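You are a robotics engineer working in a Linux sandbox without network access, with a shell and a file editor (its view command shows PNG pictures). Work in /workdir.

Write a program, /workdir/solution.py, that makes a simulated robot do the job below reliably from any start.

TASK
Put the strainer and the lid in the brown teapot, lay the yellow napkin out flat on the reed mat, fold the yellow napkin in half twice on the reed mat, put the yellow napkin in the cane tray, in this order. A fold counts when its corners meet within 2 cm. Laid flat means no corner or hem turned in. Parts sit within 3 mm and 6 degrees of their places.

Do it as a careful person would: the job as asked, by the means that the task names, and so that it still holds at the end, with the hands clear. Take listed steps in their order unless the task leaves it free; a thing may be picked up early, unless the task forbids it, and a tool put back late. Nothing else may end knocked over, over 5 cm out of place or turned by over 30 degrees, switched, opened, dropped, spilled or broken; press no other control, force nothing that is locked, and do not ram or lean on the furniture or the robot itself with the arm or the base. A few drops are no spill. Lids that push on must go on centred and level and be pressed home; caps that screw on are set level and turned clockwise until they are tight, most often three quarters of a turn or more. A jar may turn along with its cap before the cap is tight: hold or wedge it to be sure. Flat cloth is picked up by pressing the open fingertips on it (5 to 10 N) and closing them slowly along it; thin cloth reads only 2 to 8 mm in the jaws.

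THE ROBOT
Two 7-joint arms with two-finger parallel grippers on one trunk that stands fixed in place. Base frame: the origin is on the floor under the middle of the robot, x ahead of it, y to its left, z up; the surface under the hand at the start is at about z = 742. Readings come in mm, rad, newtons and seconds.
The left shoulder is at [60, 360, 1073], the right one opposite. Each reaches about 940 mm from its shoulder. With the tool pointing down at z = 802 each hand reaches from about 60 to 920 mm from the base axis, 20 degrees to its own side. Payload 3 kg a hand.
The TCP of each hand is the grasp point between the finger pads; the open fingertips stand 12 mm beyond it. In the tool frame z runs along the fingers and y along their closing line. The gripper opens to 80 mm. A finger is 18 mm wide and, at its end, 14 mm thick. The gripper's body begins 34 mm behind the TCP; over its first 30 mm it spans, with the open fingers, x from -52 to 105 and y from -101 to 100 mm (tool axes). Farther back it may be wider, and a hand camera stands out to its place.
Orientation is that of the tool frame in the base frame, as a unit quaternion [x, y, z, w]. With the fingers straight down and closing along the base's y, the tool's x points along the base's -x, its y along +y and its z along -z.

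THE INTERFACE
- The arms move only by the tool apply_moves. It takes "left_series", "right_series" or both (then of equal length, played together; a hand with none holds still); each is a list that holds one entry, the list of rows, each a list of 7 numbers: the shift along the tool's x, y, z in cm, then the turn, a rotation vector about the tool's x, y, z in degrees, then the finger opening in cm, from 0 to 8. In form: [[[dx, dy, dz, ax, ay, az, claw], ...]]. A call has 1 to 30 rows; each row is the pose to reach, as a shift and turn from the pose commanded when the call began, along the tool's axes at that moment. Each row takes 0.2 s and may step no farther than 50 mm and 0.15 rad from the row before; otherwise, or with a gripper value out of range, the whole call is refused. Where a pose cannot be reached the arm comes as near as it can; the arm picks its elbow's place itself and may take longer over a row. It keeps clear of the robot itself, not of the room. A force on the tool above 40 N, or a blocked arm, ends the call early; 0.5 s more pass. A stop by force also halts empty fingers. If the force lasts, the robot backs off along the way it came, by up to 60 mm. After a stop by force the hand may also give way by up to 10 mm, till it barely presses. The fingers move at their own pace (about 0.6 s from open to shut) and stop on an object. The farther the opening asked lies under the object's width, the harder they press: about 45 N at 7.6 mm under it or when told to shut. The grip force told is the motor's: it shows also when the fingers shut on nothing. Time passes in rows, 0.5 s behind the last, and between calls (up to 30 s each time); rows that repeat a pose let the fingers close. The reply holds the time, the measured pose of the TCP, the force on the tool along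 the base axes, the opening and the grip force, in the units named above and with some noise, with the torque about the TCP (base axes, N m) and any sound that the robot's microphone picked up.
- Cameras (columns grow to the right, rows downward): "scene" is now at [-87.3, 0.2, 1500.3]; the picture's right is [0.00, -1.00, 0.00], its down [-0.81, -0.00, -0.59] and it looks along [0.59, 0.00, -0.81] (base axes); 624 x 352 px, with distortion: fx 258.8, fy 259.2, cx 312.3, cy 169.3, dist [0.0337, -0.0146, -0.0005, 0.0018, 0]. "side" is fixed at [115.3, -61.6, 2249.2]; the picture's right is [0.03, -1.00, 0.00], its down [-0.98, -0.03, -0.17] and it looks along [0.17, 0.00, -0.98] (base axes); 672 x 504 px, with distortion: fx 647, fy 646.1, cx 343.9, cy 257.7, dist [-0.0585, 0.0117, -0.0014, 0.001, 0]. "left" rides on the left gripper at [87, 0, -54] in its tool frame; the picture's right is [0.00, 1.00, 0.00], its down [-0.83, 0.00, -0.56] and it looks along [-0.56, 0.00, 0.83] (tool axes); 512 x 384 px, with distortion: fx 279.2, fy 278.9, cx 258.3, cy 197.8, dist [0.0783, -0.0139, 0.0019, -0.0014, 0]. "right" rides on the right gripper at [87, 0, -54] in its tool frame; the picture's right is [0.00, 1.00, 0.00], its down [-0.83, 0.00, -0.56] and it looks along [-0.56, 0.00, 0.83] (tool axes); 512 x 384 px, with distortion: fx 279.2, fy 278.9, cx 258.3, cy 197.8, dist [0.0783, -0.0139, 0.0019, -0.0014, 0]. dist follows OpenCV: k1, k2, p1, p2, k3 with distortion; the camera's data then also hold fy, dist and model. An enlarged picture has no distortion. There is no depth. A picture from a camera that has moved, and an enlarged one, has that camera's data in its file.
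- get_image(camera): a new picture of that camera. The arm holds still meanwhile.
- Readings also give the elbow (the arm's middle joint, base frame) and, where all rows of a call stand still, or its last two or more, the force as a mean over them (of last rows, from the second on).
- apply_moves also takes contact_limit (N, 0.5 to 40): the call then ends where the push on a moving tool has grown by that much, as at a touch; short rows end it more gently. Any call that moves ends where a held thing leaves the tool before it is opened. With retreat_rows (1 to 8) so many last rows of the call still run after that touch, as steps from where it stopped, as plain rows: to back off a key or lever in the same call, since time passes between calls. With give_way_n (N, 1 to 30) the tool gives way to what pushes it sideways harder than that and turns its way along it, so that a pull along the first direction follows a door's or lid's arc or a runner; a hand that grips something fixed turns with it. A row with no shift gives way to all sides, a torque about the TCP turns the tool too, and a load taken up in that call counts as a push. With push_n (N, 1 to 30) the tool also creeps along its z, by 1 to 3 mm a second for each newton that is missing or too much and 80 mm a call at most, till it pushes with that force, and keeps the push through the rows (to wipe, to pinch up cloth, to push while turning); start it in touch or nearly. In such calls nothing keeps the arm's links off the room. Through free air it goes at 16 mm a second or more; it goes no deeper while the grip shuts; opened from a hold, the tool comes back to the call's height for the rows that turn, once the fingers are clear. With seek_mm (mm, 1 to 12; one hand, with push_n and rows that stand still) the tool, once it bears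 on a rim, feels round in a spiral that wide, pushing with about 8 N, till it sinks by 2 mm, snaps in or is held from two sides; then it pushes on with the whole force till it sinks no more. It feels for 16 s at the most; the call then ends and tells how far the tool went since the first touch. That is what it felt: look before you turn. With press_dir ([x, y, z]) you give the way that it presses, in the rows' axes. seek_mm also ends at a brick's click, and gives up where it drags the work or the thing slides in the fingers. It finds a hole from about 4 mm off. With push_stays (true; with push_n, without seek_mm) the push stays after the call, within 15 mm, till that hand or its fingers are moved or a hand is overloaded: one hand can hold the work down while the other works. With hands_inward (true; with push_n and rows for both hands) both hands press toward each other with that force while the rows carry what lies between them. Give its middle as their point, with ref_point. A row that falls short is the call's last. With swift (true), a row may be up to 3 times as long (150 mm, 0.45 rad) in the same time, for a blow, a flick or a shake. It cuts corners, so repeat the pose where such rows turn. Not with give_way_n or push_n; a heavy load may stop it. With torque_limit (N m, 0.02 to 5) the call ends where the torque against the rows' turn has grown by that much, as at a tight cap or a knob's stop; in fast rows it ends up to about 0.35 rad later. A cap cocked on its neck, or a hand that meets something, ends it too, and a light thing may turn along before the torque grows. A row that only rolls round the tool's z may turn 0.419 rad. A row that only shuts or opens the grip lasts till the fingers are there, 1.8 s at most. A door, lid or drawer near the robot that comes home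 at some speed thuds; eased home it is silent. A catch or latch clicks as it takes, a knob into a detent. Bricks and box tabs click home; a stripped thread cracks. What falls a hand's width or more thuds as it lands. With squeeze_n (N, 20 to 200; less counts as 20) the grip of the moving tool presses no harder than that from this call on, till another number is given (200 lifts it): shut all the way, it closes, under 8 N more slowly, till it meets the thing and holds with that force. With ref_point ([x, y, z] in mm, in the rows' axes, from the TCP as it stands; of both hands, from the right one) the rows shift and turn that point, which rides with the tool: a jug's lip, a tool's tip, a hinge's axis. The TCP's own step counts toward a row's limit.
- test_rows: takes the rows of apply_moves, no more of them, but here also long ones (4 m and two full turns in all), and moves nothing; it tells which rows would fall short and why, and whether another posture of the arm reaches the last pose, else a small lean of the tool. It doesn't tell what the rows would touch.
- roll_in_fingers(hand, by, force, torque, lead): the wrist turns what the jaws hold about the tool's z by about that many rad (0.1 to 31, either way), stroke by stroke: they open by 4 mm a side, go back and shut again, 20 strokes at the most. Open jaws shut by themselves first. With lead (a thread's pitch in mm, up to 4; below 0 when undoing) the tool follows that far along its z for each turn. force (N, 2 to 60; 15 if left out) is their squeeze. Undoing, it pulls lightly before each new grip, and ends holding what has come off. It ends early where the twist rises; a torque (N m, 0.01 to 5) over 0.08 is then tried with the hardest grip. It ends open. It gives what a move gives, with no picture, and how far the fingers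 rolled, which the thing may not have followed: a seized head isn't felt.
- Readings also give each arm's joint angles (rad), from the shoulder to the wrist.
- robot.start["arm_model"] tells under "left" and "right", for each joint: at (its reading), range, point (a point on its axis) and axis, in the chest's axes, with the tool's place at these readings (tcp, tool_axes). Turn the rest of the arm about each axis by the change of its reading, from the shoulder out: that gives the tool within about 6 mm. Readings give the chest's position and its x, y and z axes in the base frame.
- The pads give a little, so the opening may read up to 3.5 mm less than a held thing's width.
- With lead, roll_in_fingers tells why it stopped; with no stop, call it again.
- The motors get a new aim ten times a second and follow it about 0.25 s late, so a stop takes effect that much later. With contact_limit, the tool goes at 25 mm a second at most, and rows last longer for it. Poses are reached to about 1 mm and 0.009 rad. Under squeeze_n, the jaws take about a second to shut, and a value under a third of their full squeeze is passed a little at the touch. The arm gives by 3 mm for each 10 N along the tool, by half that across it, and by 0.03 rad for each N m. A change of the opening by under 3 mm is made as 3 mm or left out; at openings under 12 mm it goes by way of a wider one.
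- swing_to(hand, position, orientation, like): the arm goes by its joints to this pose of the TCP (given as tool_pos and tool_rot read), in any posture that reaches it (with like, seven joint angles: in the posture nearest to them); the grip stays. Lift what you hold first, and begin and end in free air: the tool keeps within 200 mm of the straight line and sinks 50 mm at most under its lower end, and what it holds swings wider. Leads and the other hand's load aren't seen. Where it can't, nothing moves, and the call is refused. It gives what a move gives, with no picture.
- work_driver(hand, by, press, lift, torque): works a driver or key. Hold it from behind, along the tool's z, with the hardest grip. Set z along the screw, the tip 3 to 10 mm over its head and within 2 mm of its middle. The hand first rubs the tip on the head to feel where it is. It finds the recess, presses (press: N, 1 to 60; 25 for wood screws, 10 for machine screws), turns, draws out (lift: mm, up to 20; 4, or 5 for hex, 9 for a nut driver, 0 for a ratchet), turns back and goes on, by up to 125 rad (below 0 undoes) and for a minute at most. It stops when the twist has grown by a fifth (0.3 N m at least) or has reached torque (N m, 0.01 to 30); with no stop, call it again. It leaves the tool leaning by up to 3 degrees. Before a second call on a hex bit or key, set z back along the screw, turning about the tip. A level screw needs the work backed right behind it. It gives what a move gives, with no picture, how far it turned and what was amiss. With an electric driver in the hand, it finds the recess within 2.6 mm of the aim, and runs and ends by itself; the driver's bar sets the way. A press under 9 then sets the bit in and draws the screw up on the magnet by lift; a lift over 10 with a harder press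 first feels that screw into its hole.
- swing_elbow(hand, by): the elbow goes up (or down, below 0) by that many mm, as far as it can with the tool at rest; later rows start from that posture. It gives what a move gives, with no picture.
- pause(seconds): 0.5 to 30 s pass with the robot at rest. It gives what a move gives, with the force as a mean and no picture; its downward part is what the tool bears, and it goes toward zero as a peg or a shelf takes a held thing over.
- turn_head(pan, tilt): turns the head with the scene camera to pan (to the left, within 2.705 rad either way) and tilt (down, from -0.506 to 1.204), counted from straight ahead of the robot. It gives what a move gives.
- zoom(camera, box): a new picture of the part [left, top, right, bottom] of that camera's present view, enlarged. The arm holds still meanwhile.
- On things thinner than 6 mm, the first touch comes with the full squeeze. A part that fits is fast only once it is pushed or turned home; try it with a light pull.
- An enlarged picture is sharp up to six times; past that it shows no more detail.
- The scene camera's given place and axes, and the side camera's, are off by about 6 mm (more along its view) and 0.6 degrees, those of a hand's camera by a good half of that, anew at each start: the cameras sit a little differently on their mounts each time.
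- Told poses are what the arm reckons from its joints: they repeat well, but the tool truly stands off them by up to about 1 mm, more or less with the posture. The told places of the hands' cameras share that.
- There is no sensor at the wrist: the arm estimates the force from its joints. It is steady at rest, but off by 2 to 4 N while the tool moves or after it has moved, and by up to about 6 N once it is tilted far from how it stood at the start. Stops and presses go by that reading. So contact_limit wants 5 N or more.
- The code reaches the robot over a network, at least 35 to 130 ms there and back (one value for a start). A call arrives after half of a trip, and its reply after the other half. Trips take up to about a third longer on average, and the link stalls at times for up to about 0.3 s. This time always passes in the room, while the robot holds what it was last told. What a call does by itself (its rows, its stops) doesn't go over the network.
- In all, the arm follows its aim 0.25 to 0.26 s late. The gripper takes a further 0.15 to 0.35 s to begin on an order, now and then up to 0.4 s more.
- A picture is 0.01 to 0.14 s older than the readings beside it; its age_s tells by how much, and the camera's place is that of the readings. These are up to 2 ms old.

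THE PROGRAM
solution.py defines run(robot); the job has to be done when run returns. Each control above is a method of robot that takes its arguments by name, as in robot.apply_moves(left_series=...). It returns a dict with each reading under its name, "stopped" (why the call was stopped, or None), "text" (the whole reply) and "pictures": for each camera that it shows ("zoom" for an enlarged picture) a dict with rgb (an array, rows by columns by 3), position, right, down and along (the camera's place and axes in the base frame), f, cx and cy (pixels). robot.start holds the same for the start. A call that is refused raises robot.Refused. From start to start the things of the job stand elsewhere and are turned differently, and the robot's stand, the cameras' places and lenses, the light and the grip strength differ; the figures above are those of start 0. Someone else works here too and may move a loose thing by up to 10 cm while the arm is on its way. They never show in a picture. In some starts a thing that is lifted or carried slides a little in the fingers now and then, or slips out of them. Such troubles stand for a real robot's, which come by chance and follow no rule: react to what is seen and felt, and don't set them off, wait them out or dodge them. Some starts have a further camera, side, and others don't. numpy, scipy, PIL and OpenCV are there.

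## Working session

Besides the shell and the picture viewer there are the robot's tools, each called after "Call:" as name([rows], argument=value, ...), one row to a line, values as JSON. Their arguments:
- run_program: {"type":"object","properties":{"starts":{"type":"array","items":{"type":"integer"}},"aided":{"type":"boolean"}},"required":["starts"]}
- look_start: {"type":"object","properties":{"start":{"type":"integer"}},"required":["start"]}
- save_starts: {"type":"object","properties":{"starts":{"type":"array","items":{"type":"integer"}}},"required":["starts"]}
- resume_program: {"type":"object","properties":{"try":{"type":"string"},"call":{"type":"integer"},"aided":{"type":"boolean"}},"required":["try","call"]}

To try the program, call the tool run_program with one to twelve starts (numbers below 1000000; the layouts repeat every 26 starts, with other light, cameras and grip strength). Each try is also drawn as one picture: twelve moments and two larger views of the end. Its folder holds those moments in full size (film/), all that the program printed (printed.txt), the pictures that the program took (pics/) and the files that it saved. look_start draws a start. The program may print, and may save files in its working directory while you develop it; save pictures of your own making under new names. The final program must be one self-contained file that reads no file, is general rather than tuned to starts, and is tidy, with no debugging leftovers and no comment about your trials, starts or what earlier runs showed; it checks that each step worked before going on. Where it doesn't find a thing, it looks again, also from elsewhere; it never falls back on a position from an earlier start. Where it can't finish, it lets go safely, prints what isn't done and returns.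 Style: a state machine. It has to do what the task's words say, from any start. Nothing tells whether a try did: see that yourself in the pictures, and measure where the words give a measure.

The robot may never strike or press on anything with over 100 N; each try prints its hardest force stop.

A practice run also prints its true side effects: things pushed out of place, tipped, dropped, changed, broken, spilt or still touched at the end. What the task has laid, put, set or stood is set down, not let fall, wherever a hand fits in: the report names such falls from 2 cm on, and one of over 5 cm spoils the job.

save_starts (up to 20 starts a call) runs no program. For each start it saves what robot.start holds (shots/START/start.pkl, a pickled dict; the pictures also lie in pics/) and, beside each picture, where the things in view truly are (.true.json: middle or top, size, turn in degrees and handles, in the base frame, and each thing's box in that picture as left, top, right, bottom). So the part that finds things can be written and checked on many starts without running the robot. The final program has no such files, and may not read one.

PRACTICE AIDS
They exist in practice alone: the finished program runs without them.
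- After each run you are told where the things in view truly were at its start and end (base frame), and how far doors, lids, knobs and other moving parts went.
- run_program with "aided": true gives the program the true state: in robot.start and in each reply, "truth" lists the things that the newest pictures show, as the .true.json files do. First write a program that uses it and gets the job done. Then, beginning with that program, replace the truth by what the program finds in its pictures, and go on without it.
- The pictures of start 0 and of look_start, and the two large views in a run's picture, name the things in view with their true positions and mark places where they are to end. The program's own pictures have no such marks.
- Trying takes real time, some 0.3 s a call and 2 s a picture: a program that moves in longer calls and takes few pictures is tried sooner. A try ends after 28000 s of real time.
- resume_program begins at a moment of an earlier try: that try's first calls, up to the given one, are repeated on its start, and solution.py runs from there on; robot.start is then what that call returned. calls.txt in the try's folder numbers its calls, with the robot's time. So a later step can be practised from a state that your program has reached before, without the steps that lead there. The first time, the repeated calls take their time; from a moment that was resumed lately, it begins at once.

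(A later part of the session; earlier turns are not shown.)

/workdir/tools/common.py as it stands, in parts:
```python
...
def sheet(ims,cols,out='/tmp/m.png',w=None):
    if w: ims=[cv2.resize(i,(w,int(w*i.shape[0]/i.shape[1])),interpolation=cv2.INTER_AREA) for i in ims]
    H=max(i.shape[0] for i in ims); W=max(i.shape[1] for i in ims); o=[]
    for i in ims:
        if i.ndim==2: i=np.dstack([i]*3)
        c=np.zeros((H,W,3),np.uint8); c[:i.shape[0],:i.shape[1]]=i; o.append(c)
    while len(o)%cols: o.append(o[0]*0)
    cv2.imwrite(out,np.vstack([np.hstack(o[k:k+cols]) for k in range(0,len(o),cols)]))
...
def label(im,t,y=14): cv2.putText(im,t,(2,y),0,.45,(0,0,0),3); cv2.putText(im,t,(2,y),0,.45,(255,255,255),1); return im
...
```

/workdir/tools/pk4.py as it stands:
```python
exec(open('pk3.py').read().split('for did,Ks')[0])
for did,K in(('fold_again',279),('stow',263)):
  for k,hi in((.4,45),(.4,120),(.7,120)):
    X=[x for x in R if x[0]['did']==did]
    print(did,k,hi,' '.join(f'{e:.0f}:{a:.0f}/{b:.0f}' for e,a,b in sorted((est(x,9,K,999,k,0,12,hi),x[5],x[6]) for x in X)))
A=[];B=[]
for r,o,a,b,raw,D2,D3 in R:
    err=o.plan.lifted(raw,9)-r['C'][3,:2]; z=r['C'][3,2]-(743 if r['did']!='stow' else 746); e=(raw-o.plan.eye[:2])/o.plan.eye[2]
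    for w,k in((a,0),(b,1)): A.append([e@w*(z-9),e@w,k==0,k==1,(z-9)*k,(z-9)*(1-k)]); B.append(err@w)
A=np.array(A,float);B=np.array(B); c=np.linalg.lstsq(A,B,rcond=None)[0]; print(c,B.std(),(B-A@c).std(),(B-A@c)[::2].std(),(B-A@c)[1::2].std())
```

```bash
cd /workdir/tools; ls -la /tmp/pk.pkl; timeout 100 python3 pk2.py | cut -c1-170; timeout 60 python3 pk4.py
```

```text
-rw-r--r-- 1 agent agent 694496919 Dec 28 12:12 /tmp/pk.pkl
080_165_187  gain est  17 true  20/ 24 v (  3,  1,-15) u (  1, -9, -7) z (  4, 13, 17) toperr (  2, -2) F 155 128 box (157,154) mem (  8,-15)
080_165_197  stow est  17 true  19/ 23 v (  3,  2,-14) u (  2, -9, -7) z (  4, 13, 17) toperr (  2, -2) F 155 123 box (158,149) mem 
080_165_209  stow est  36 true  34/ 38 v (-13,-23,-34) u ( -2,-12, -7) z (  5, 14, 15) toperr (  1,  0) F 153 115 box (158,158) mem 
080_165_331  gain est   7 true  11/ 18 v (  5,  8,  1) u ( -2, -6,-11) z (  1,  0, 14) toperr ( -3,  4) F 145 139 box (154,151) mem (  4, -8)
080_165_343  stow est  19 true  15/ 21 v (  4,  6, -7) u ( -1, -4,-11) z (  0,  0, 14) toperr (  2,  5) F 149 129 box (155,146) mem 
080_166_207  gain est  22 true  16/ 16 v (  1,  9, -7) u (  1, -4, -5) z (  0,  3,  3) toperr ( -0, -2) F 152 129 box (156,154) mem ( 13,-11)
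080_166_376  gain est  27 true  15/ 19 v ( -2,-12,-13) u ( -2,  6, -8) z ( 10, 13, 11) toperr ( -7,  5) F 147 127 box (155,152) mem (  7,-18)
080_167_156  gain est  17 true  13/ 17 v ( -7, -9,-11) u ( -4, -7, -6) z ( -2,  2, 11) toperr ( -2, -3) F 152 132 box (156,157) mem (  7,-15)
080_167_168  stow est  22 true  17/ 18 v (-15,-14,-16) u ( -7,-11, -8) z ( -9, -5,  3) toperr ( -5, -4) F 151 125 box (156,151) mem 
080_168_373  gain est  23 true  26/ 27 v (  4, 26, 11) u (  5,  3, 13) z (  0,  6,  8) toperr ( -9, -8) F 142 132 box (153,158) mem ( 12,-13)
080_169_143  gain est  11 true  11/ 16 v ( -3, -7,-11) u (  7, -1,  2) z (  0, 11, 12) toperr ( -2, -0) F 146 134 box (152,150) mem ( -3,-17)
080_169_156  stow est  22 true  26/ 30 v ( -4,-17,-26) u (  5, -3, -1) z (  1, 14, 14) toperr (  3, -0) F 149 125 box (154,151) mem 
080_170_161  gain est  11 true  16/ 20 v (  1, 15,  8) u ( -7, -4, -3) z (  2, 12, 12) toperr (  1, -0) F 143 142 box (154,155) mem ( 10, -3)
080_170_173  stow est  10 true  12/ 18 v (  0, 10, -2) u ( -8, -5, -6) z (  2, 14, 12) toperr (  1, -3) F 147 133 box (153,149) mem 
080_171_163  gain est  12 true  17/ 21 v (  1, -5,-15) u (  3, -2, -3) z (  2, 12, 14) toperr (  5,  6) F 146 135 box (155,154) mem (  5,-11)
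080_171_176  stow est  19 true  25/ 28 v ( -6,-13,-25) u (  5, -2, -3) z (  3, 13, 13) toperr (  6,  2) F 146 129 box (153,150) mem 
080_172_273  gain est  18 true  21/ 23 v (  6,  2,-15) u (  3, -1,  0) z (  3, 10, 14) toperr (  2, -3) F 152 129 box (155,153) mem (  5,-19)
080_172_286  stow est  23 true  23/ 24 v (  5, -1,-17) u (  4, -3, -2) z (  3,  8, 11) toperr (  1, -4) F 153 125 box (157,149) mem 
080_173_190  gain est  11 true  13/ 14 v (  1, -4, -7) u (  7, -4,  1) z (  5,  6, 12) toperr ( -2, -2) F 145 132 box (153,151) mem ( -0,-15)
080_173_202  stow est  18 true  17/ 18 v ( -1,-10,-14) u (  6, -9, -2) z (  6,  5, 12) toperr ( -0, -4) F 150 128 box (154,148) mem 
080_175_281  gain est   4 true  10/ 12 v (  1,  4, -2) u (  3, -7, -4) z (  5,  3, 11) toperr (  2,  1) F 149 146 box (157,154) mem (  0, -6)
080_175_293  stow est  14 true  16/ 18 v ( -0,  2,-14) u (  2, -6, -5) z (  7,  6, 11) toperr (  2,  2) F 148 130 box (156,148) mem 
080_176_165  gain est   3 true   9/ 13 v (  2,  6,  1) u (  7, -2,  3) z (  0,  9, 11) toperr (  4, -3) F 145 145 box (153,150) mem (  2, -2)
080_176_177  stow est   4 true   9/ 13 v (  4,  8,  3) u (  7, -1,  4) z (  1, 10, 12) toperr (  3, -4) F 145 137 box (152,150) mem 
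080_176_189  stow est  12 true  15/ 17 v ( -3, -6,-15) u (  2, -4,  0) z (  0,  7,  8) toperr (  2, -4) F 148 131 box (152,146) mem 
081_178_250  gain est inf true 179/179 v ( -5, -3,-113) u ( -2, -7,134) z (  3,  6,  7) toperr (110,-134) F 142 142 box (153,152) mem (  5, -3)
081_179_186  gain est  13 true  35/ 36 v ( 11, 28, 16) u (-15,-21, -7) z (  1,  9, 14) toperr (  5, -2) F 144 147 box (164,161) mem ( 21,  7)
081_179_198  stow est  15 true  22/ 25 v (  1, -1,-17) u (-17,-22, -7) z (  2, 11, 15) toperr (  7, -1) F 139 130 box (161,147) mem 
081_180_203  gain est  27 true  40/ 40 v ( -5, 12, -5) u (-18,-19, 17) z (  2, 11, 10) toperr ( 12,-11) F 130 144 box (163,159) mem ( 18,  4)
081_181_178  gain est   8 true  27/ 30 v (  4, 26, 25) u (  6, -9, -2) z (  0,  7, 17) toperr ( -0, -0) F 139 151 box (155,166) mem ( 36, 27)
081_181_190  stow est   8 true  34/ 35 v (  4, 34, 28) u (  7,  4,  5) z (  0,  8, 11) toperr ( -2,  1) F 140 144 box (150,166) mem 
081_187_251  gain est  28 true  31/ 32 v ( -1, 16,-12) u (-22,-27,-12) z (  0,  0,  8) toperr (  3,  4) F 139 126 box (163,155) mem ( 14,-14)
081_188_221  gain est inf true 208/208 v (  7, 22,-115) u (-18,-27,129) z (  0,  6, 10) toperr (133,-151) F 157 153 box (164,165) mem ( 19,  7)
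082_208_219  gain est  13 true  13/ 13 v ( -1, -1,-12) u (  1, -7, -3) z (  2, -2,  3) toperr ( -1, -2) F 149 133 box (158,151) mem ( -7,-23)
082_208_232  stow est  26 true  24/ 25 v ( -4, -8,-23) u (  1, -8, -6) z (  6,  0,  5) toperr (  2, -2) F 151 122 box (159,149) mem 
082_209_162  gain est  15 true  27/ 27 v (  1, 25, 14) u ( -8,-10,-15) z (  1,  3,  7) toperr ( -2,  2) F 154 146 box (157,163) mem ( 25,  9)
082_210_243  gain est  19 true  12/ 16 v ( -2, 10,  2) u ( -1, -3,  3) z (  0, 10,  9) toperr ( -4, -2) F 144 135 box (151,159) mem ( 11,-12)
082_210_255  stow est  19 true  15/ 19 v ( -4, -5,-15) u ( -2, -3,  1) z (  1, 13, 12) toperr ( -3, -4) F 147 125 box (153,150) mem 
082_212_194  gain est  11 true  13/ 17 v (  0,  8, -3) u (-10, -9, -2) z (  0,  3, 14) toperr (  2, -0) F 136 139 box (154,154) mem (  8, -6)
082_212_206  stow est   8 true  14/ 16 v ( -1,  2, -7) u (-14,-12, -7) z (  0,  4, 13) toperr (  1, -1) F 139 126 box (152,145) mem 
082_213_195  gain est   6 true  10/ 10 v (  2, 10,  8) u ( -4, -2,  1) z (  1,  3,  4) toperr ( -3, -3) F 144 142 box (154,150) mem (  4, -3)
082_213_209  stow est  18 true  11/ 11 v ( -3,  3, -8) u ( -4, -2, -2) z (  3,  6,  4) toperr ( -3, -4) F 150 126 box (153,149) mem 
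082_216_220  gain est   6 true  10/ 18 v (  5,  8,  8) u (  0, -6, -4) z (  0, 15, 16) toperr (  7, -1) F 151 147 box (156,154) mem ( 15,  8)
082_216_233  stow est   2 true   7/ 18 v (  3,  4, -3) u (  0, -4, -3) z (  0, 17, 16) toperr (  8, -4) F 151 137 box (156,151) mem 
082_218_167  gain est   9 true  13/ 19 v ( -1, 12,  9) u ( -2, -4,  4) z (  4, 14, 12) toperr (  0, -2) F 142 143 box (155,153) mem ( 12,  2)
082_218_179  stow est  15 true  11/ 21 v (  3, 11,  4) u (  0,  2,  5) z (  5, 18, 10) toperr ( -3, -3) F 142 132 box (154,157) mem 
082_224_196  gain est  13 true  20/ 20 v ( -1, 19, 12) u ( -4, -3, -9) z (  1,  3,  5) toperr ( -6,  3) F 143 140 box (154,158) mem ( 16,  1)
082_224_208  stow est  22 true  21/ 21 v (  3, 21,  7) u (  1,  3, -8) z (  1,  3,  7) toperr ( -3,  4) F 145 136 box (157,157) mem 
082_227_187  gain est  11 true  27/ 27 v (  2, 27, 20) u ( -5, -0, -5) z (  1,  1,  3) toperr ( -2, -1) F 151 148 box (154,162) mem ( 24,  9)
083_237_164  gain est  16 true  20/ 22 v ( -2, 11, -9) u ( -3, -9,-12) z (  3, 10, 16) toperr (  8,  4) F 150 140 box (158,157) mem (  8, -8)
083_237_176  stow est  11 true  20/ 21 v (  0, 14, -6) u ( -1, -4, -6) z (  4, 10, 16) toperr (  9,  3) F 147 136 box (156,155) mem 
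083_237_257  gain est  18 true  16/ 21 v ( -2, 11, -5) u ( -3,-12,-13) z (  0,  7, 15) toperr (  1, -0) F 157 134 box (159,153) mem ( 10, -9)
083_237_271  stow est  17 true  19/ 20 v ( -1, 12, -7) u ( -2,-10,-10) z (  0,  8, 15) toperr (  1, -2) F 156 131 box (159,152) mem 
083_237_355  gain est  22 true  24/ 25 v ( -2,  6,-18) u ( -2,-11, -8) z (  0,  0,  8) toperr (  6, -5) F 158 133 box (156,157) mem ( 10,-14)
083_237_367  stow est  19 true  24/ 25 v ( -1,  1,-23) u ( -1, -8, -3) z (  0,  3,  7) toperr (  6, -5) F 155 127 box (160,150) mem 
083_241_136  gain est  39 true  45/ 48 v (  1, 20, -7) u (  1, 28, -8) z (  2,  0, 18) toperr (  2, -5) F 155 138 box (157,162) mem ( 15, -9)
083_241_334  gain est  20 true  19/ 20 v ( -1, 15,  0) u ( -8,-12,-17) z (  1,  4, 10) toperr ( -1,  3) F 151 138 box (159,161) mem ( 15, -8)
083_243_188  gain est  15 true  19/ 22 v (  2, 18,  6) u (  1, -8,  3) z (  0, 10, 15) toperr ( -1, -7) F 151 138 box (156,158) mem ( 11, -9)
083_243_200  stow est  13 true  17/ 21 v ( -6,  5, -9) u ( -2,-14, -7) z (  0, 12, 17) toperr (  2, -8) F 160 128 box (164,151) mem 
083_243_333  gain est  16 true  17/ 17 v ( -2, 15,  7) u ( -3, -7,-10) z (  0,  2,  8) toperr ( -5, -5) F 154 134 box (155,160) mem ( 14, -1)
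083_243_345  stow est  14 true  17/ 18 v ( -5, 10, -2) u ( -1, -8,-12) z (  0,  6,  8) toperr ( -3, -3) F 155 131 box (157,153) mem 
083_245_256  gain est  12 true  16/ 20 v ( -5, 11, -1) u ( -0,  1,  1) z (  0, -2, 14) toperr ( -1, -3) F 150 137 box (154,151) mem (  4, -9)
083_245_268  stow est  20 true  21/ 25 v ( -6,  2,-19) u ( -1,  3,  2) z ( -1,  0, 14) toperr ( -1, -1) F 145 127 box (150,150) mem 
083_246_205  gain est  17 true  21/ 22 v (  1, 21,  1) u ( -2,  1, -6) z (  1,  6, 15) toperr (  9,  4) F 148 142 box (155,153) mem ( 14,  4)
083_246_218  stow est   9 true  20/ 20 v ( -2, 11, -8) u ( -2, -2, -7) z (  0, 12, 17) toperr (  9,  1) F 150 133 box (154,144) mem 
083_246_405  gain est   4 true  38/ 38 v ( -2, 30, 26) u (  1, 22,  5) z (  1,  0, 11) toperr (  1,  3) F 139 151 box (155,158) mem ( 18, 13)
083_246_419  stow est  16 true  33/ 33 v ( -3, 25, 11) u (  1, 19,  4) z (  1,  0, 17) toperr (  4,  1) F 142 140 box (150,157) mem 
083_247_182  gain est  18 true  15/ 15 v (  0, 11, -1) u (  6, -5, -8) z (  1,  0,  8) toperr ( -8,  2) F 154 134 box (157,156) mem (  5,-16)
083_247_194  stow est  17 true  16/ 16 v ( -1, 10, -4) u (  5, -6, -5) z (  1,  1,  9) toperr ( -3,  0) F 150 131 box (156,154) mem 
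083_247_301  gain est   9 true  31/ 31 v ( -1, 29, 18) u ( -0,  2,  4) z (  1,  0,  1) toperr (  1,  1) F 143 150 box (153,160) mem ( 26, 17)
083_247_313  stow est  11 true  28/ 28 v ( -5, 23, 10) u (  2,  5,  8) z (  1,  0,  2) toperr (  5, -1) F 142 140 box (153,155) mem 
083_249_305  gain est inf true 110/110 v ( -6, 19,-89) u ( -3,  3, 24) z (  5,  7,  6) toperr (111, -9) F 129 159 box (154,163) mem ( 19, 17)
083_249_381  gain est   3 true  28/ 29 v (  1, 28, 27) u ( -1,  5,  4) z (  1,  8,  9) toperr (  5, -1) F 144 157 box (154,160) mem ( 24, 21)
083_249_394  stow est  16 true  28/ 30 v ( -1, 26, 16) u ( -1,  7,  1) z (  1, 11, 12) toperr (  5, -3) F 151 146 box (154,160) mem 
083_251_188  gain est   4 true  21/ 23 v (  4, 21, 19) u ( -2, -4,  2) z (  0,  8, 11) toperr (  3, -4) F 145 152 box (154,165) mem ( 24, 14)
083_251_264  gain est   8 true  15/ 18 v ( -3,  8,  4) u (  6, -4, -5) z (  1, 10, 12) toperr (  5,  5) F 145 143 box (155,156) mem ( 11, -2)
083_251_276  stow est  10 true  11/ 17 v ( -2,  4, -4) u (  7, -2, -3) z (  1, 11, 14) toperr (  5,  5) F 142 134 box (151,149) mem 
083_251_394  gain est  13 true  18/ 21 v ( -2, 16, 13) u ( -1, -5, -5) z (  0, 10, 11) toperr (  1, -6) F 155 145 box (156,161) mem ( 19,  5)
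083_257_240  gain est inf true 169/169 v ( -2,  8,-95) u (-19,-25,109) z (  2, 10, 16) toperr (104,-135) F 160 146 box (161,152) mem (  3, -2)
fold_again 0.4 45 7:11/18 11:13/14 11:13/17 11:11/16 11:10/10 12:17/21 12:16/20 13:13/13 13:15/18 14:20/20 14:9/13 14:13/19 15:16/20 15:10/12 15:19/22 16:10/18 16:17/17 17:13/17 17:20/24 17:21/22 18:21/23 18:16/21 18:20/22 18:15/15 19:12/16 20:19/20 22:16/16 22:18/21 22:24/25 23:26/27 24:27/27 25:38/38 25:27/27 26:35/36 27:15/19 28:31/32 29:27/30 30:21/23 30:40/40 30:31/31 35:28/29 39:45/48
fold_again 0.4 120 7:11/18 11:13/14 11:13/17 11:11/16 12:17/21 12:15/18 12:16/20 13:13/13 13:10/10 13:9/13 14:16/20 14:10/12 14:13/19 15:19/22 17:10/18 17:20/22 17:17/17 17:13/17 17:20/24 17:21/22 18:21/23 18:16/21 18:20/20 18:15/15 19:12/16 20:19/20 22:16/16 22:24/25 23:27/27 23:26/27 24:27/27 25:18/21 25:38/38 26:35/36 27:15/19 28:31/32 28:40/40 29:31/31 30:21/23 31:27/30 35:28/29 39:45/48
fold_again 0.7 120 7:45/48 7:11/18 8:13/14 9:13/17 10:16/20 11:11/16 11:13/17 12:17/21 12:13/13 12:15/18 13:10/10 13:9/13 14:10/12 14:16/20 14:13/19 15:19/22 16:17/17 16:10/18 16:21/22 16:16/16 16:20/22 16:21/23 17:19/20 17:16/21 17:20/20 17:20/24 18:15/15 19:12/16 20:15/19 20:24/25 21:18/21 23:27/27 23:26/27 23:27/27 24:38/38 26:35/36 28:31/32 28:40/40 29:31/31 29:21/23 29:27/30 35:28/29
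stow 0.4 45 8:14/16 10:11/17 11:7/18 12:20/20 12:12/18 12:15/17 13:17/21 14:16/18 14:17/18 15:11/21 15:22/25 16:9/13 17:19/20 17:19/23 17:16/16 18:11/11 18:17/18 19:24/25 19:15/19 19:15/21 19:20/21 19:25/28 20:21/25 22:26/30 22:17/18 23:23/24 26:24/25 27:33/33 28:28/28 29:21/21 33:34/35 36:28/30 36:34/38
stow 0.4 120 6:7/18 8:14/16 9:9/13 9:20/20 10:12/18 10:11/17 12:15/17 13:20/21 13:17/21 14:16/18 14:17/18 15:11/21 15:22/25 17:19/20 17:19/23 17:16/16 18:11/11 18:17/18 19:24/25 19:15/19 19:15/21 19:25/28 20:21/25 22:26/30 22:17/18 23:23/24 25:28/28 26:33/33 26:24/25 27:21/21 30:34/35 33:28/30 36:34/38
stow 0.7 120 5:11/17 6:7/18 8:14/16 8:9/13 9:20/20 9:12/18 10:15/21 12:15/17 12:17/21 13:20/21 13:16/18 14:17/18 14:11/21 15:22/25 16:16/16 16:11/11 16:17/18 17:19/23 17:19/20 18:24/25 18:15/19 19:25/28 20:21/25 21:17/18 21:26/30 22:23/24 23:28/28 24:21/21 25:24/25 25:33/33 30:34/35 33:28/30 35:34/38
[ 0.06  1.2  -0.85  0.1  -0.34  0.03] 3.802839212472606 3.660932323934737 3.471473304943374 3.8410576738609263
```

```bash
cd /workdir; grep -il "nudge\|square_up\|true_up\|adjust\|tweak" dev/*.py dev_*/*.py runs/*/solution.py 2>/dev/null | head; cat runs/*/solution.py | grep -o "def [a-z_0-9]*" | sort | uniq -c | awk '{print $3}' | tr '\n' ' '; echo; cat tools/mk.sh; cat dev/d_job.py; cat dev/x_var.py dev/x_again.py dev/x_until.py dev/d_log.py
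```

```text
runs/017_start0/solution.py
runs/017_start1/solution.py
runs/017_start11/solution.py
runs/017_start12/solution.py
runs/017_start14/solution.py
runs/017_start15/solution.py
runs/017_start2/solution.py
runs/017_start25/solution.py
runs/017_start3/solution.py
runs/017_start5/solution.py
 __getattr__ __init__ _clear2 _closer _fold2 _labfold _letgo _logged _move _moved _napkin _over _scoop2 _seen across after1 along approach approach_edge arc at away awkwardness bearing bends best_place blend blueness both box brief brightness calibrate call can_fold carry carry_over centre check_fold check_seat check_stowed choose_hand choose_hanging chords circle clear close_up cloth comb corner_gap corners_of corrected count crease creep crossing crosswise darkness depth diag_test diags disc dist done drag drag_by drag_by_top draw draw_near draw_outline drive drive2 drop edge_misses edge_pixels edge_stops end2 err1 f feel fill film find_corners find_mat find_part find_rectangle find_round find_tray fingertip_drop fit_circle flat9 flatten flatten2 flaws flip floor fold fold1 fold1h fold_again fold_once fold_stops force gap gather gather2 go go1 go_over grasp_point grip grip_test grips halfpair hands has_all_layers has_moved has_room heading hem_course hems holds_part hover hsnap img in_tray inward iron iron1 iron2 iron_plans joined keep knead lay lay_again lay_edge lay_plans lay_ways layer_left laying_stops leaned leg lengthwise let_go let_part_go letgo lid_on_pot lies_folded lift lift_over lifted line_beside line_through log look look_at_smoothing match may_pass memo midfold misses misses_pot mounts move moved napkin_in nearest new not_brown note note_clutter note_truth nudge on_mat on_plane on_pot one opening other over own packet packet9 pair pair_approach pair_stop pair_way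 pairs1 parked part_slipped parts pats peek peel pick_part pinch pixels places places_on_mat plan_fold play points pose poses possible pot_in pr press pressing probe project push put put_down put_part_back quad quadlog raised rays rectangle rel release remounted resumed revive roll rows run rv rz sample scoop scoop1 scoop2 seat_part see see_napkin see_part set_part_on_mat settle sh shifted shot side_toward site site0 slackest slide slide_ways smooth snap softness spare spin spot spread square square_up stage start_over state station stop stops stow stow2 stow3 stow4 stow_lab stp stretches strip_places stroke sty style surf survey sweep swing sync take_edge take_stock tauten test_rows tilt_for tilt_to_reach tint tips tool top_hem touch tow_stops trace travel trial truth truth_text tt turn turn_round turn_strip turned two undo unit unwind unwound variant view was_held way which withdraw work work_place wrap wrap_method yaw_of zkeep zoom zoom_at zs zsnap 
#!/bin/bash
# mk.sh            clean build;   mk.sh LIMIT [extra.py]   development build
cd /workdir/dev; cat p_head.py p_core.py p_shapes.py p_outline.py p_eyes.py p_teapot.py p_cloth.py p_fold.py p_job.py > ../solution.py
if [ -n "$1" ]; then cat d_trace.py >> ../solution.py; echo "LIMIT=$1" >> ../solution.py; fi
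if [ -n "$2" ]; then cat $2 >> ../solution.py; fi
python3 -m py_compile ../solution.py && wc -l ../solution.py
TABLE=740.; MAT=742.; SIZE=290.
Grip=namedtuple('Grip','spot yaw tilt width out')
class Job:
    def __init__(s,robot):
        note_truth(robot.start); s.arms=Arms(robot); s.mat=np.array(TRUTH['reed mat']['top'][:2])
        s.place=np.clip([560,0],s.mat-50,s.mat+50); s.c=np.array(TRUTH['yellow napkin']['centre'][:2]); s.held=[]; s.n=0
        s.rng=np.random.default_rng(START); s.white=np.array([0.02,0.2]); s.did='start'; s.it=0; s.o=None
    def surf(s,q): return MAT if (abs(q-s.mat)<228).all() else TABLE
    def away(s,z=830):
        arms=s.arms; d=at(unit((arms.aim['left'][0]-arms.aim['right'][0])[:2]),0)*60*(dist(arms.aim['left'][0],arms.aim['right'][0])<400)
        return {h:[To(arms.raised(h,min(z,785)),step=30),To(arms.raised(h,z)+SIDE[h]*d)] for h in HANDS}
    def look(s,c,half=230):
        arms=s.arms
        hand='left' if c[1]>-30 else 'right'; other='right' if hand=='left' else 'left'
        R=tool(0,-24); cam=at([np.clip(c[0]+10,420,680),c[1]],1170); p=cam-R@[87,0,-54]; W=s.away()
        W[hand].append(To(p,R,80)); W[other].append(To(at([560,c[1]+SIDE[other]*430],1000),tool(-SIDE[other]*45),80))
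        for k in range(2):
            ok=arms.move(W)
            for h in HANDS: arms.unwind(h)
            if ok: break
            W={h:w[-1:] for h,w in W.items()}
        uv=s.peek(hand).pixels([at(c+half*np.array(k),MAT) for k in((1,1),(1,-1),(-1,1),(-1,-1))])
        lo=np.maximum(uv.min(0),0); hi=np.minimum(uv.max(0),[512,384])
        z=View(arms.call('zoom',camera=hand,box=[int(x) for x in (*lo,*hi)])['pictures']['zoom'])
        pm=Plan(z,s.mat,np.array([205,205]),MAT,4.); g=tint(pm.rgb[pm.seen]); g=g[(g[:,1]<0.4)&(abs(g[:,0]-.03)<.2)&(g[:,1]>0)]
        if len(g)>100: s.white=np.median(g,0)
        pl=Plan(z,c,half+40,MAT+1); pl.seen[:,:max(0,int(s.mat[1]-236-pl.origin[1]))]=False
        o=Outline(pl,s.white)
        pickle.dump(dict(view=z.__dict__,truth=TRUTH['yellow napkin'],c=c,mat=TRUTH['reed mat'],white=s.white),open(f'look{NCALL[0]:03d}.pkl','wb'))
        return o
    def see(s):
        o=s.look(s.c)
        if o.found and not o.whole: o=s.look(o.middle)
        if not o.found: o=s.look(np.array(TRUTH['yellow napkin']['centre'][:2]))
        s.c=o.middle; s.o=o; s.it+=1; s.prev=s.did; s.T=TRUTH['yellow napkin']
        log('RESULT',s.did,'area',round(o.area/841),truth_text()); s.note(s.did,[],False)
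        return o
    def note(s,did,marks,say=True):
        s.did=did; cv2.imwrite(f'plan{s.it:02d}.png',draw_outline(s.o,s.T,marks,f"{s.prev} {s.T['lies_open']}"))
        if say: log('DO',did,np.array(marks).round().tolist())
    def peek(s,hand):
        v=View(s.arms.robot.start['pictures'][hand]); p,R=s.arms.pose(hand)
        v.position=p+R@[87,0,-54]; v.axes=np.array([[0,1,0],[-.83,0,-.56],[-.56,0,.83]])@R.T
        return v
    def tilt_for(s,h,q,yaw,first=0):
        opts=sorted(range(-40,21,2),key=lambda t:abs(t-first)); sp=[s.arms.spare(h,at(q,755),tool(yaw,t)) for t in opts]
        return next((t for t,x in zip(opts,sp) if x>=0),opts[int(np.argmax(sp))])
    def touch(s,q,tilt): return s.surf(q)+1.5+FINGERTIP*np.cos(np.radians(tilt))+9*abs(np.sin(np.radians(tilt)))
    def poses(s,G):
        d=unit(G['left'].spot-G['right'].spot)*np.clip(340-dist(G['left'].spot,G['right'].spot),0,200)/2 if len(G)==2 else np.zeros(2)
        P={}
        for h,g in G.items():
            z=s.touch(g.spot,g.tilt); R=tool(g.yaw,g.tilt); p=at(g.spot+SIDE[h]*d,z+110)
            P[h]=[(p,s.arms.leaned(h,p,R)),(at(g.spot,z+28),R),(at(g.spot,z+4),R)]
        return P
    def hover(s,G):
        P=s.poses(G)
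        return s.arms.move({h:[To(*p[0],G[h].width),To(*p[1]),To(*p[2],step=12)] for h,p in P.items()})
    def pinch(s,G):
        arms=s.arms; Z={h:s.touch(g.spot,g.tilt) for h,g in G.items()}
        if not s.hover(G): state(arms,'approach failed',G); return False
        t1=NOW[0]
        arms.move({h:[To(at(g.spot,Z[h]-2),step=3)] for h,g in G.items()}); Zm={h:arms.pose(h)[0][2] for h in G}; a=[(round(Zm[h]-Z[h],1),arms.force(h)[2]) for h in G]
        arms.move({h:[To(at(g.spot,Zm[h]-1.1),claw=0),To(at(g.spot-g.out*g.width/2,Zm[h]-1.1),step=12)] for h,g in G.items()})
        arms.move({h:[To(claw=0)] for h in G}); t2=NOW[0]
        for k in range(2):
            if arms.move({h:[To(at(arms.aim[h][0],Zm[h]+40),step=14)] for h in G}): break
        log(f'PINCH took {t2-t1:.1f}',[(float(x),float(y)) for x,y in a],[(arms.opening(h),arms.grip(h)) for h in G])
        return all(arms.opening(h)>0.8 for h in G)
    def drop(s,hs):
        s.arms.move({h:[To(at(s.arms.aim[h][0],MAT+22),step=20),To(claw=45)] for h in hs})
    def release(s,G,rel):
        arms=s.arms; Z={h:s.touch(g.spot,g.tilt) for h,g in G.items()}
        if rel==0: arms.move({h:[To(claw=40)] for h in G}); return
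        arms.move({h:[To(at(g.spot,Z[h]-1.5),step=2)] for h,g in G.items()}); Zm={h:arms.pose(h)[0][2] for h in G}; t=NOW[0]
        arms.move({h:[To(at(g.spot,Zm[h]-0.8),claw=g.width+12),To(at(g.spot+g.out*(g.width/2+6),Zm[h]-0.8),step=9)] for h,g in G.items()})
        log('released',[round(Zm[h]-Z[h],1) for h in G],[arms.opening(h) for h in G],[arms.force(h)[2] for h in G])
    def one(s,o):
        arms=s.arms; true=[c for c in o.corners if c.checked>0.04 and all(dist(c.tip,p)>80 for p in s.held)]
        if true: c=max(true,key=lambda c:c.checked*1000+dist(c.tip,o.middle)*.3); C,d=c.tip,c.inward
        else:
            C=o.edge[np.argmax(np.linalg.norm(o.edge-o.middle,axis=1)+s.rng.normal(0,15,len(o.edge))*(s.it>1))]; d=unit(o.edge[np.linalg.norm(o.edge-C,axis=1)<35].mean(0)-C)
        q=C+d*28; x=np.clip(s.place[0],0,600); y0=max(s.mat[1]-150,-230)
        yaw,end=min([(heading(d)+90+k,k) for k in (0,180)],key=lambda y:max(abs(arms.roll('left',q,y[0])),abs(arms.roll('left',[x,y0],y[1])),abs(arms.roll('left',[x,y0+430],y[1]))))
        s.note('one '+('corner' if true else 'tip'),[q])
        if arms.aim['right'][0][1]>-300: arms.move({'right':[To(at([520,-520],1050),tool(0))]})
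        if not s.pinch({'left':Grip(q,yaw,s.tilt_for('left',q,yaw),44,np.zeros(2))}): s.drop(['left']); return
        way=[at(q,950),at([x,y0],1140),at([x,y0+110],1070),at([x,y0+260],900),at([x,y0+370],790),at([x,y0+430],761)]
        W=[To(p,arms.leaned('left',p,tool(yaw if k==0 else end))) for k,p in enumerate(way)]
        ok=arms.move({'left':W[:2],'right':[To(at([520,-600],1050),tool(0))]},rest=2) and arms.move({'left':W[2:]})
        s.drop(['left']); s.c=np.array([x,y0+230]); s.held=[np.array([x,y0+440])]
    def chords(s,o):
        out=[]; true=[c for c in o.corners if c.checked>0.05]; fine=lambda p:any(dist(c.tip,p)<15 for c in true); held=lambda p:any(dist(q,p)<55 for q in s.held)
        for c in true:
            for k in (0,1):
                L=len(c.legs[k]); e=c.legs[k][-1]
                if L>255 or (L>200 and held(e) and dist(c.tip,s.held[np.argmin([dist(q,e) for q in s.held])])>245):
                    far=e if L>255 else min(s.held,key=lambda q:dist(q,e)); far=min(o.corners,key=lambda t:dist(t.tip,far)).tip if L<=255 else far
                    if dist(c.tip,far)>240: out.append((300+40*fine(far)-abs(dist(c.tip,far)-282),'side',c.tip,far) if k==0 else (300+40*fine(far)-abs(dist(c.tip,far)-282),'side',far,c.tip))
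                elif L>135:
                    p=c.legs[k][max(125,L-35)]; out.append((90+L*.35,'hem',*((c.tip,p) if k==0 else (p,c.tip))))
        tips=[o.edge[i] for i in np.flatnonzero((o.bends(30)>22)&(o.bends(30)>=maximum_filter1d(o.bends(30),41,mode='wrap')))]
        for a in tips:
            for b in tips:
                L=dist(a,b)
                if 190<L<335:
                    off=(o.edge-a)@across(unit(b-a))
                    if off.min()>-28 and off.max()>70:
                        out.append((120+sum(55*fine(p)+35*held(p) for p in (a,b))-.5*abs(L-285)+off.min()+.1*off.max(),'chord',a,b))
        return out
    def grips(s,o,kind,a,b,var):
        # the cloth lies to the left of a -> b
        d=unit(b-a); n=across(d); arms=s.arms
        if kind=='side': inset,w=((19,44),(27,32))[var]; qs=[a+(d+n)*inset,b+(n-d)*inset]
        elif kind=='hem': w=40; qs=[a+d*12+n*16,b-d*12+n*16]
        else:
            w=44; qs=[p+unit(o.edge[np.linalg.norm(o.edge-p,axis=1)<45].mean(0)-p)*24 for p in (a,b)]
        opts=[]
        for ql,qr in (qs,qs[::-1]):
            hd=90+wrap(heading(ql-qr)-90); span=dist(ql,qr); far=np.sign(n@along(hd-90))
            if abs(hd-90)>115: continue
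            for first in ([0,14] if span>200 else [14,20]):
                G={}
                for h,q in zip(HANDS,(ql,qr)):
                    yaw=hd-90-SIDE[h]*(90+45*far*(kind!='hem'))
                    G[h]=Grip(q,yaw,s.tilt_for(h,q,yaw,first),w,(unit(SIDE[h]*along(hd)-n) if kind=='side' else np.zeros(2)))
                opts.append((max(dist(g.spot,arms.shoulder[h][:2]) for h,g in G.items())-1.5*(ql[1]-qr[1])+first,G,far))
        for _,G,far in sorted(opts,key=lambda x:x[0]):
            if arms.clear({h:p[::2] for h,p in s.poses(G).items()}): return G,far
        return None,0
    def lay(s,G,far,rel,depth):
        arms=s.arms
        if not s.pinch(G): s.drop(HANDS); return
        l,r=(arms.aim[h][0][:2] for h in HANDS); hd=90+wrap(heading(l-r)-90); span=dist(l,r); m0=(l+r)/2; y=s.place[1]
        off={h:g.yaw-hd+90 for h,g in G.items()}; first=0 if span>200 else 14
        xe=s.place[0]-far*(145-depth); x0=np.clip(xe+far*(SIZE-depth+75),310,860)
        k=max(int(abs(hd-90)/8.2),int(dist(at(m0,160),at([x0,y],345))/45))+1
        way=[(at(m0,MAT+160)+f*(at([x0,y],MAT+345)-at(m0,MAT+160)),hd+(90-hd)*f) for f in np.linspace(0,1,k+1)]+[(at([x0,y],MAT+SIZE-depth+22),90)]; k+=2
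        way+=[(at([x0-far*90,y],MAT+SIZE-depth-40),90),(at([xe+far*110,y],MAT+90),90),(at([xe+far*40,y],MAT+30),90)]
        W={}; E={}
        for h in HANDS:
            W[h]=[]
            for p,a in way:
                q=p+SIDE[h]*at(along(a),0)*span/2; W[h].append(To(q,arms.leaned(h,q,tool(a-90+off[h],first)),step=49.5 if len(W[h])<k else 38))
            q=np.array([xe,y+SIDE[h]*span/2]); t=s.tilt_for(h,q,off[h],first); E[h]=Grip(q,off[h],t,G[h].width,turn(UP,90-hd)[:2,:2]@G[h].out)
            W[h].append(To(at(q,s.touch(q,t)+3),tool(off[h],t),step=15))
        ok=arms.move({h:w[:k] for h,w in W.items()},rest=1)
        if not ok: state(arms,'hang failed')
        if arms.move({h:w[k:] for h,w in W.items()}): s.release(E,rel)
        else: state(arms,'lay failed'); s.drop(HANDS)
        s.c=s.place.copy(); s.held=[E[h].spot+E[h].out*25 for h in HANDS]
    def stroke(s,o,paths,dz,anchor=None):
        # paths: list of (start,end) for one hand; the other hand holds the cloth down
        arms=s.arms; a,b=paths[0]; d=unit(b-a); h='left' if a[1]>o.middle[1] else 'right'; k='right' if h=='left' else 'left'
        if anchor is None:
            pts=[a+np.array([x,y]) for x in range(-260,261,15) for y in range(-260,261,15)]
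            pts=[p for p in pts if 165<dist(p,a)<230 and (a-p)[1]*SIDE[h]>60 and o.depth(p)>32]
            if not pts: log('no anchor'); return
            anchor=min(pts,key=lambda p:abs((p-a)@across(d))-.3*abs(p[1]-a[1]))
        hd=heading(a-anchor)
        G={h:Grip(a,hd+180,min(s.tilt_for(h,q,hd+180) for q in (a,b)),12,0),k:Grip(anchor,hd,s.tilt_for(k,anchor,hd),45,0)}
        if not s.hover(G): state(arms,'stroke approach failed'); return
        z=s.touch(a,G[h].tilt)+s.layers; zk=s.touch(anchor,G[k].tilt)+s.layers
        arms.move({k:[To(at(anchor,zk-2.5),step=3)]}); W=[]
        for a,b in paths: W+=[To(at(a,z+22)),To(at(a,z+5),step=12),To(at(a,z+dz),step=3),To(),To(at(b,z+dz),step=14),To(at(b,z+25))]
        arms.move({h:W[2:]}); state(arms,'stroked',[k])
        arms.move(s.away(800))
    def iron(s,o,quad,which,dz):
        for c in quad[which]:
            gap=dist(c,o.nearest(c)); d=unit(c-o.nearest(c)) if gap>12 else unit(c-quad.mean(0)) if s.layers==0 else np.sign(c-quad.mean(0))/2**.5
            s.stroke(o,[(c-d*(2*gap+50),c+d*22)],dz)
    def fold1(s,o,var):
        arms=s.arms; Q=o.quad(); Q=np.roll(Q,-int(np.argmin(Q@[1,1])),0)   # near right, far right, far left, near left
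        G,far=s.grips(o,'side',Q[1],Q[2],var); s.note(f'fold1 v{var}',[g.spot for g in G.values()])
        if not s.pinch(G): s.drop(HANDS); return
        log('pinched',truth_text()); W={}; E={}; hk=s.rng.choice([.85,1.0])
        for h,(f,n) in zip(HANDS,((Q[2],Q[3]),(Q[1],Q[0]))):
            p=arms.aim[h][0][:2]; d=unit(n-f); mid=(f+n)/2; r=(mid-G[h].spot)@d; e=p+d*2*((mid-p)@d); t=s.tilt_for(h,e,G[h].yaw); m=(p+e)/2
            W[h]=[To(at(p+(m-p)*.45,MAT+r*.68*hk),step=25),To(at(m,MAT+r*hk),tool(G[h].yaw,t),step=25),To(at(e+(m-e)*.45,MAT+r*.62*hk),step=25),To(at(e+(m-e)*.1,MAT+30),step=25),To(at(e,s.touch(e,t)+5),step=8)]
        arms.move({h:w[:2] for h,w in W.items()}); arms.call('get_image',camera='scene'); log('apex',hk,truth_text())
        arms.move({h:w[2:] for h,w in W.items()}); log('down',truth_text()); arms.move({h:[To(claw=36)] for h in HANDS}); s.did+=f' h{hk}'
        s.c=(Q[0]+Q[3])/2*.75+(Q[1]+Q[2])/2*.25; return Q
ARCS={0:ARC,1:((0.3,0.36),(0.65,0.68),(1.0,0.86),(1.35,0.62),(1.65,0.36),(1.88,0.15)),2:((0.3,0.45),(0.65,0.8),(1.0,1.0),(1.35,0.72),(1.65,0.42),(1.88,0.17))}
V={80:0,91:1,86:2,98:0,83:1,78:2,90:0,93:1,94:2,101:0,103:2,81:1}.get(START,0); ARC=ARCS[V]; log('VARIANT',V)
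HOOK['again']=True
HOOK['until']='spread'
import os, time, pickle, re, json
np.set_printoptions(precision=1, suppress=True, linewidth=200)
T0=time.time(); LOG=open('log.txt','a'); START=int((re.findall(r'start(\d+)',os.getcwd()) or [0])[-1])
TRUTH={}; NCALL=[0]; NOW=[0.]
def log(*a):
    print(f'[{NCALL[0]} {NOW[0]:.0f}s {time.time()-T0:.0f}]',*a,file=LOG,flush=True)
def note_truth(r):
    for t in r.get('truth',[]): TRUTH[t['name']]=t
_call=Arms.call
def _logged(self,name,**a):
    NCALL[0]+=1
    t0=NOW[0]; q0=self.reading.get(a.get('hand','')+'_joint angles')
    try: r=_call(self,name,**a)
    except Exception as e: log('   REFUSED',name,str(e)[:200]); raise
    note_truth(r); NOW[0]=r.get('t',NOW[0])
    if name=='swing_to': log('   SWING',a['hand'],f'{NOW[0]-t0:.1f}s',np.array(q0),np.array(r[a['hand']+'_joint angles']))
    if r.get('stopped'): log('   STOP',name,r['stopped'][:150])
    if name=='apply_moves' and ('short' in r['text'] or 'sound' in r['text']): log('   TEXT',[l[:200] for l in r['text'].split('\n') if 'short' in l or 'sound' in l])
    return r
Arms.call=_logged
def state(arms,tag,hands=HANDS):
    n=TRUTH.get('yellow napkin')
    log(tag,*[f"{h[0].upper()} {arms.pose(h)[0]} F{arms.force(h)} o{arms.opening(h)} g{arms.grip(h)}" for h in hands])
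_clear=Arms.clear
def _clear2(self,ways):
    NCALL[0]+=1; keep=self.robot; got=[]
    class P:
        def test_rows(_,**k): got.append(keep.test_rows(**k)); return got[0]
    self.robot=P()
    try: ok=_clear(self,ways)
    finally: self.robot=keep
    if not ok or NCALL[0]<20: log('   TEST',ok,got[0]['text'][:230].replace('\n',' | '))
    return ok
Arms.clear=_clear2
def truth_text():
    n=TRUTH.get('yellow napkin'); return f"open {n['lies_open']} {np.array(n['own_corners'],int).tolist()}" if n else ''
```

```bash
cd /workdir; python3 - <<'E'
import glob,cv2,numpy as np,sys
sys.path.insert(0,'tools')
from common import *
ims=[]
for s in (1040,1042,1044,1048,1063,1054,1056,1060):
    f=sorted(glob.glob(f'runs/086_start{s}/pics/*_zoom.png'))[-1]; im=cv2.imread(f)
    hsv=cv2.cvtColor(im,cv2.COLOR_BGR2HSV); m=((hsv[...,0]>18)&(hsv[...,0]<35)&(hsv[...,1]>140)).astype(np.uint8)
    n,l,st,c=cv2.connectedComponentsWithStats(m); k=1+st[1:,4].argmax(); x,y=c[k].astype(int); r=int(max(st[k,2],st[k,3])*0.62)
    ims.append(label(cv2.resize(im[max(y-r,0):y+r,max(x-r,0):x+r],(400,400),interpolation=cv2.INTER_CUBIC),str(s)))
sheet(ims,4)
E
```

```text
(no output)
```

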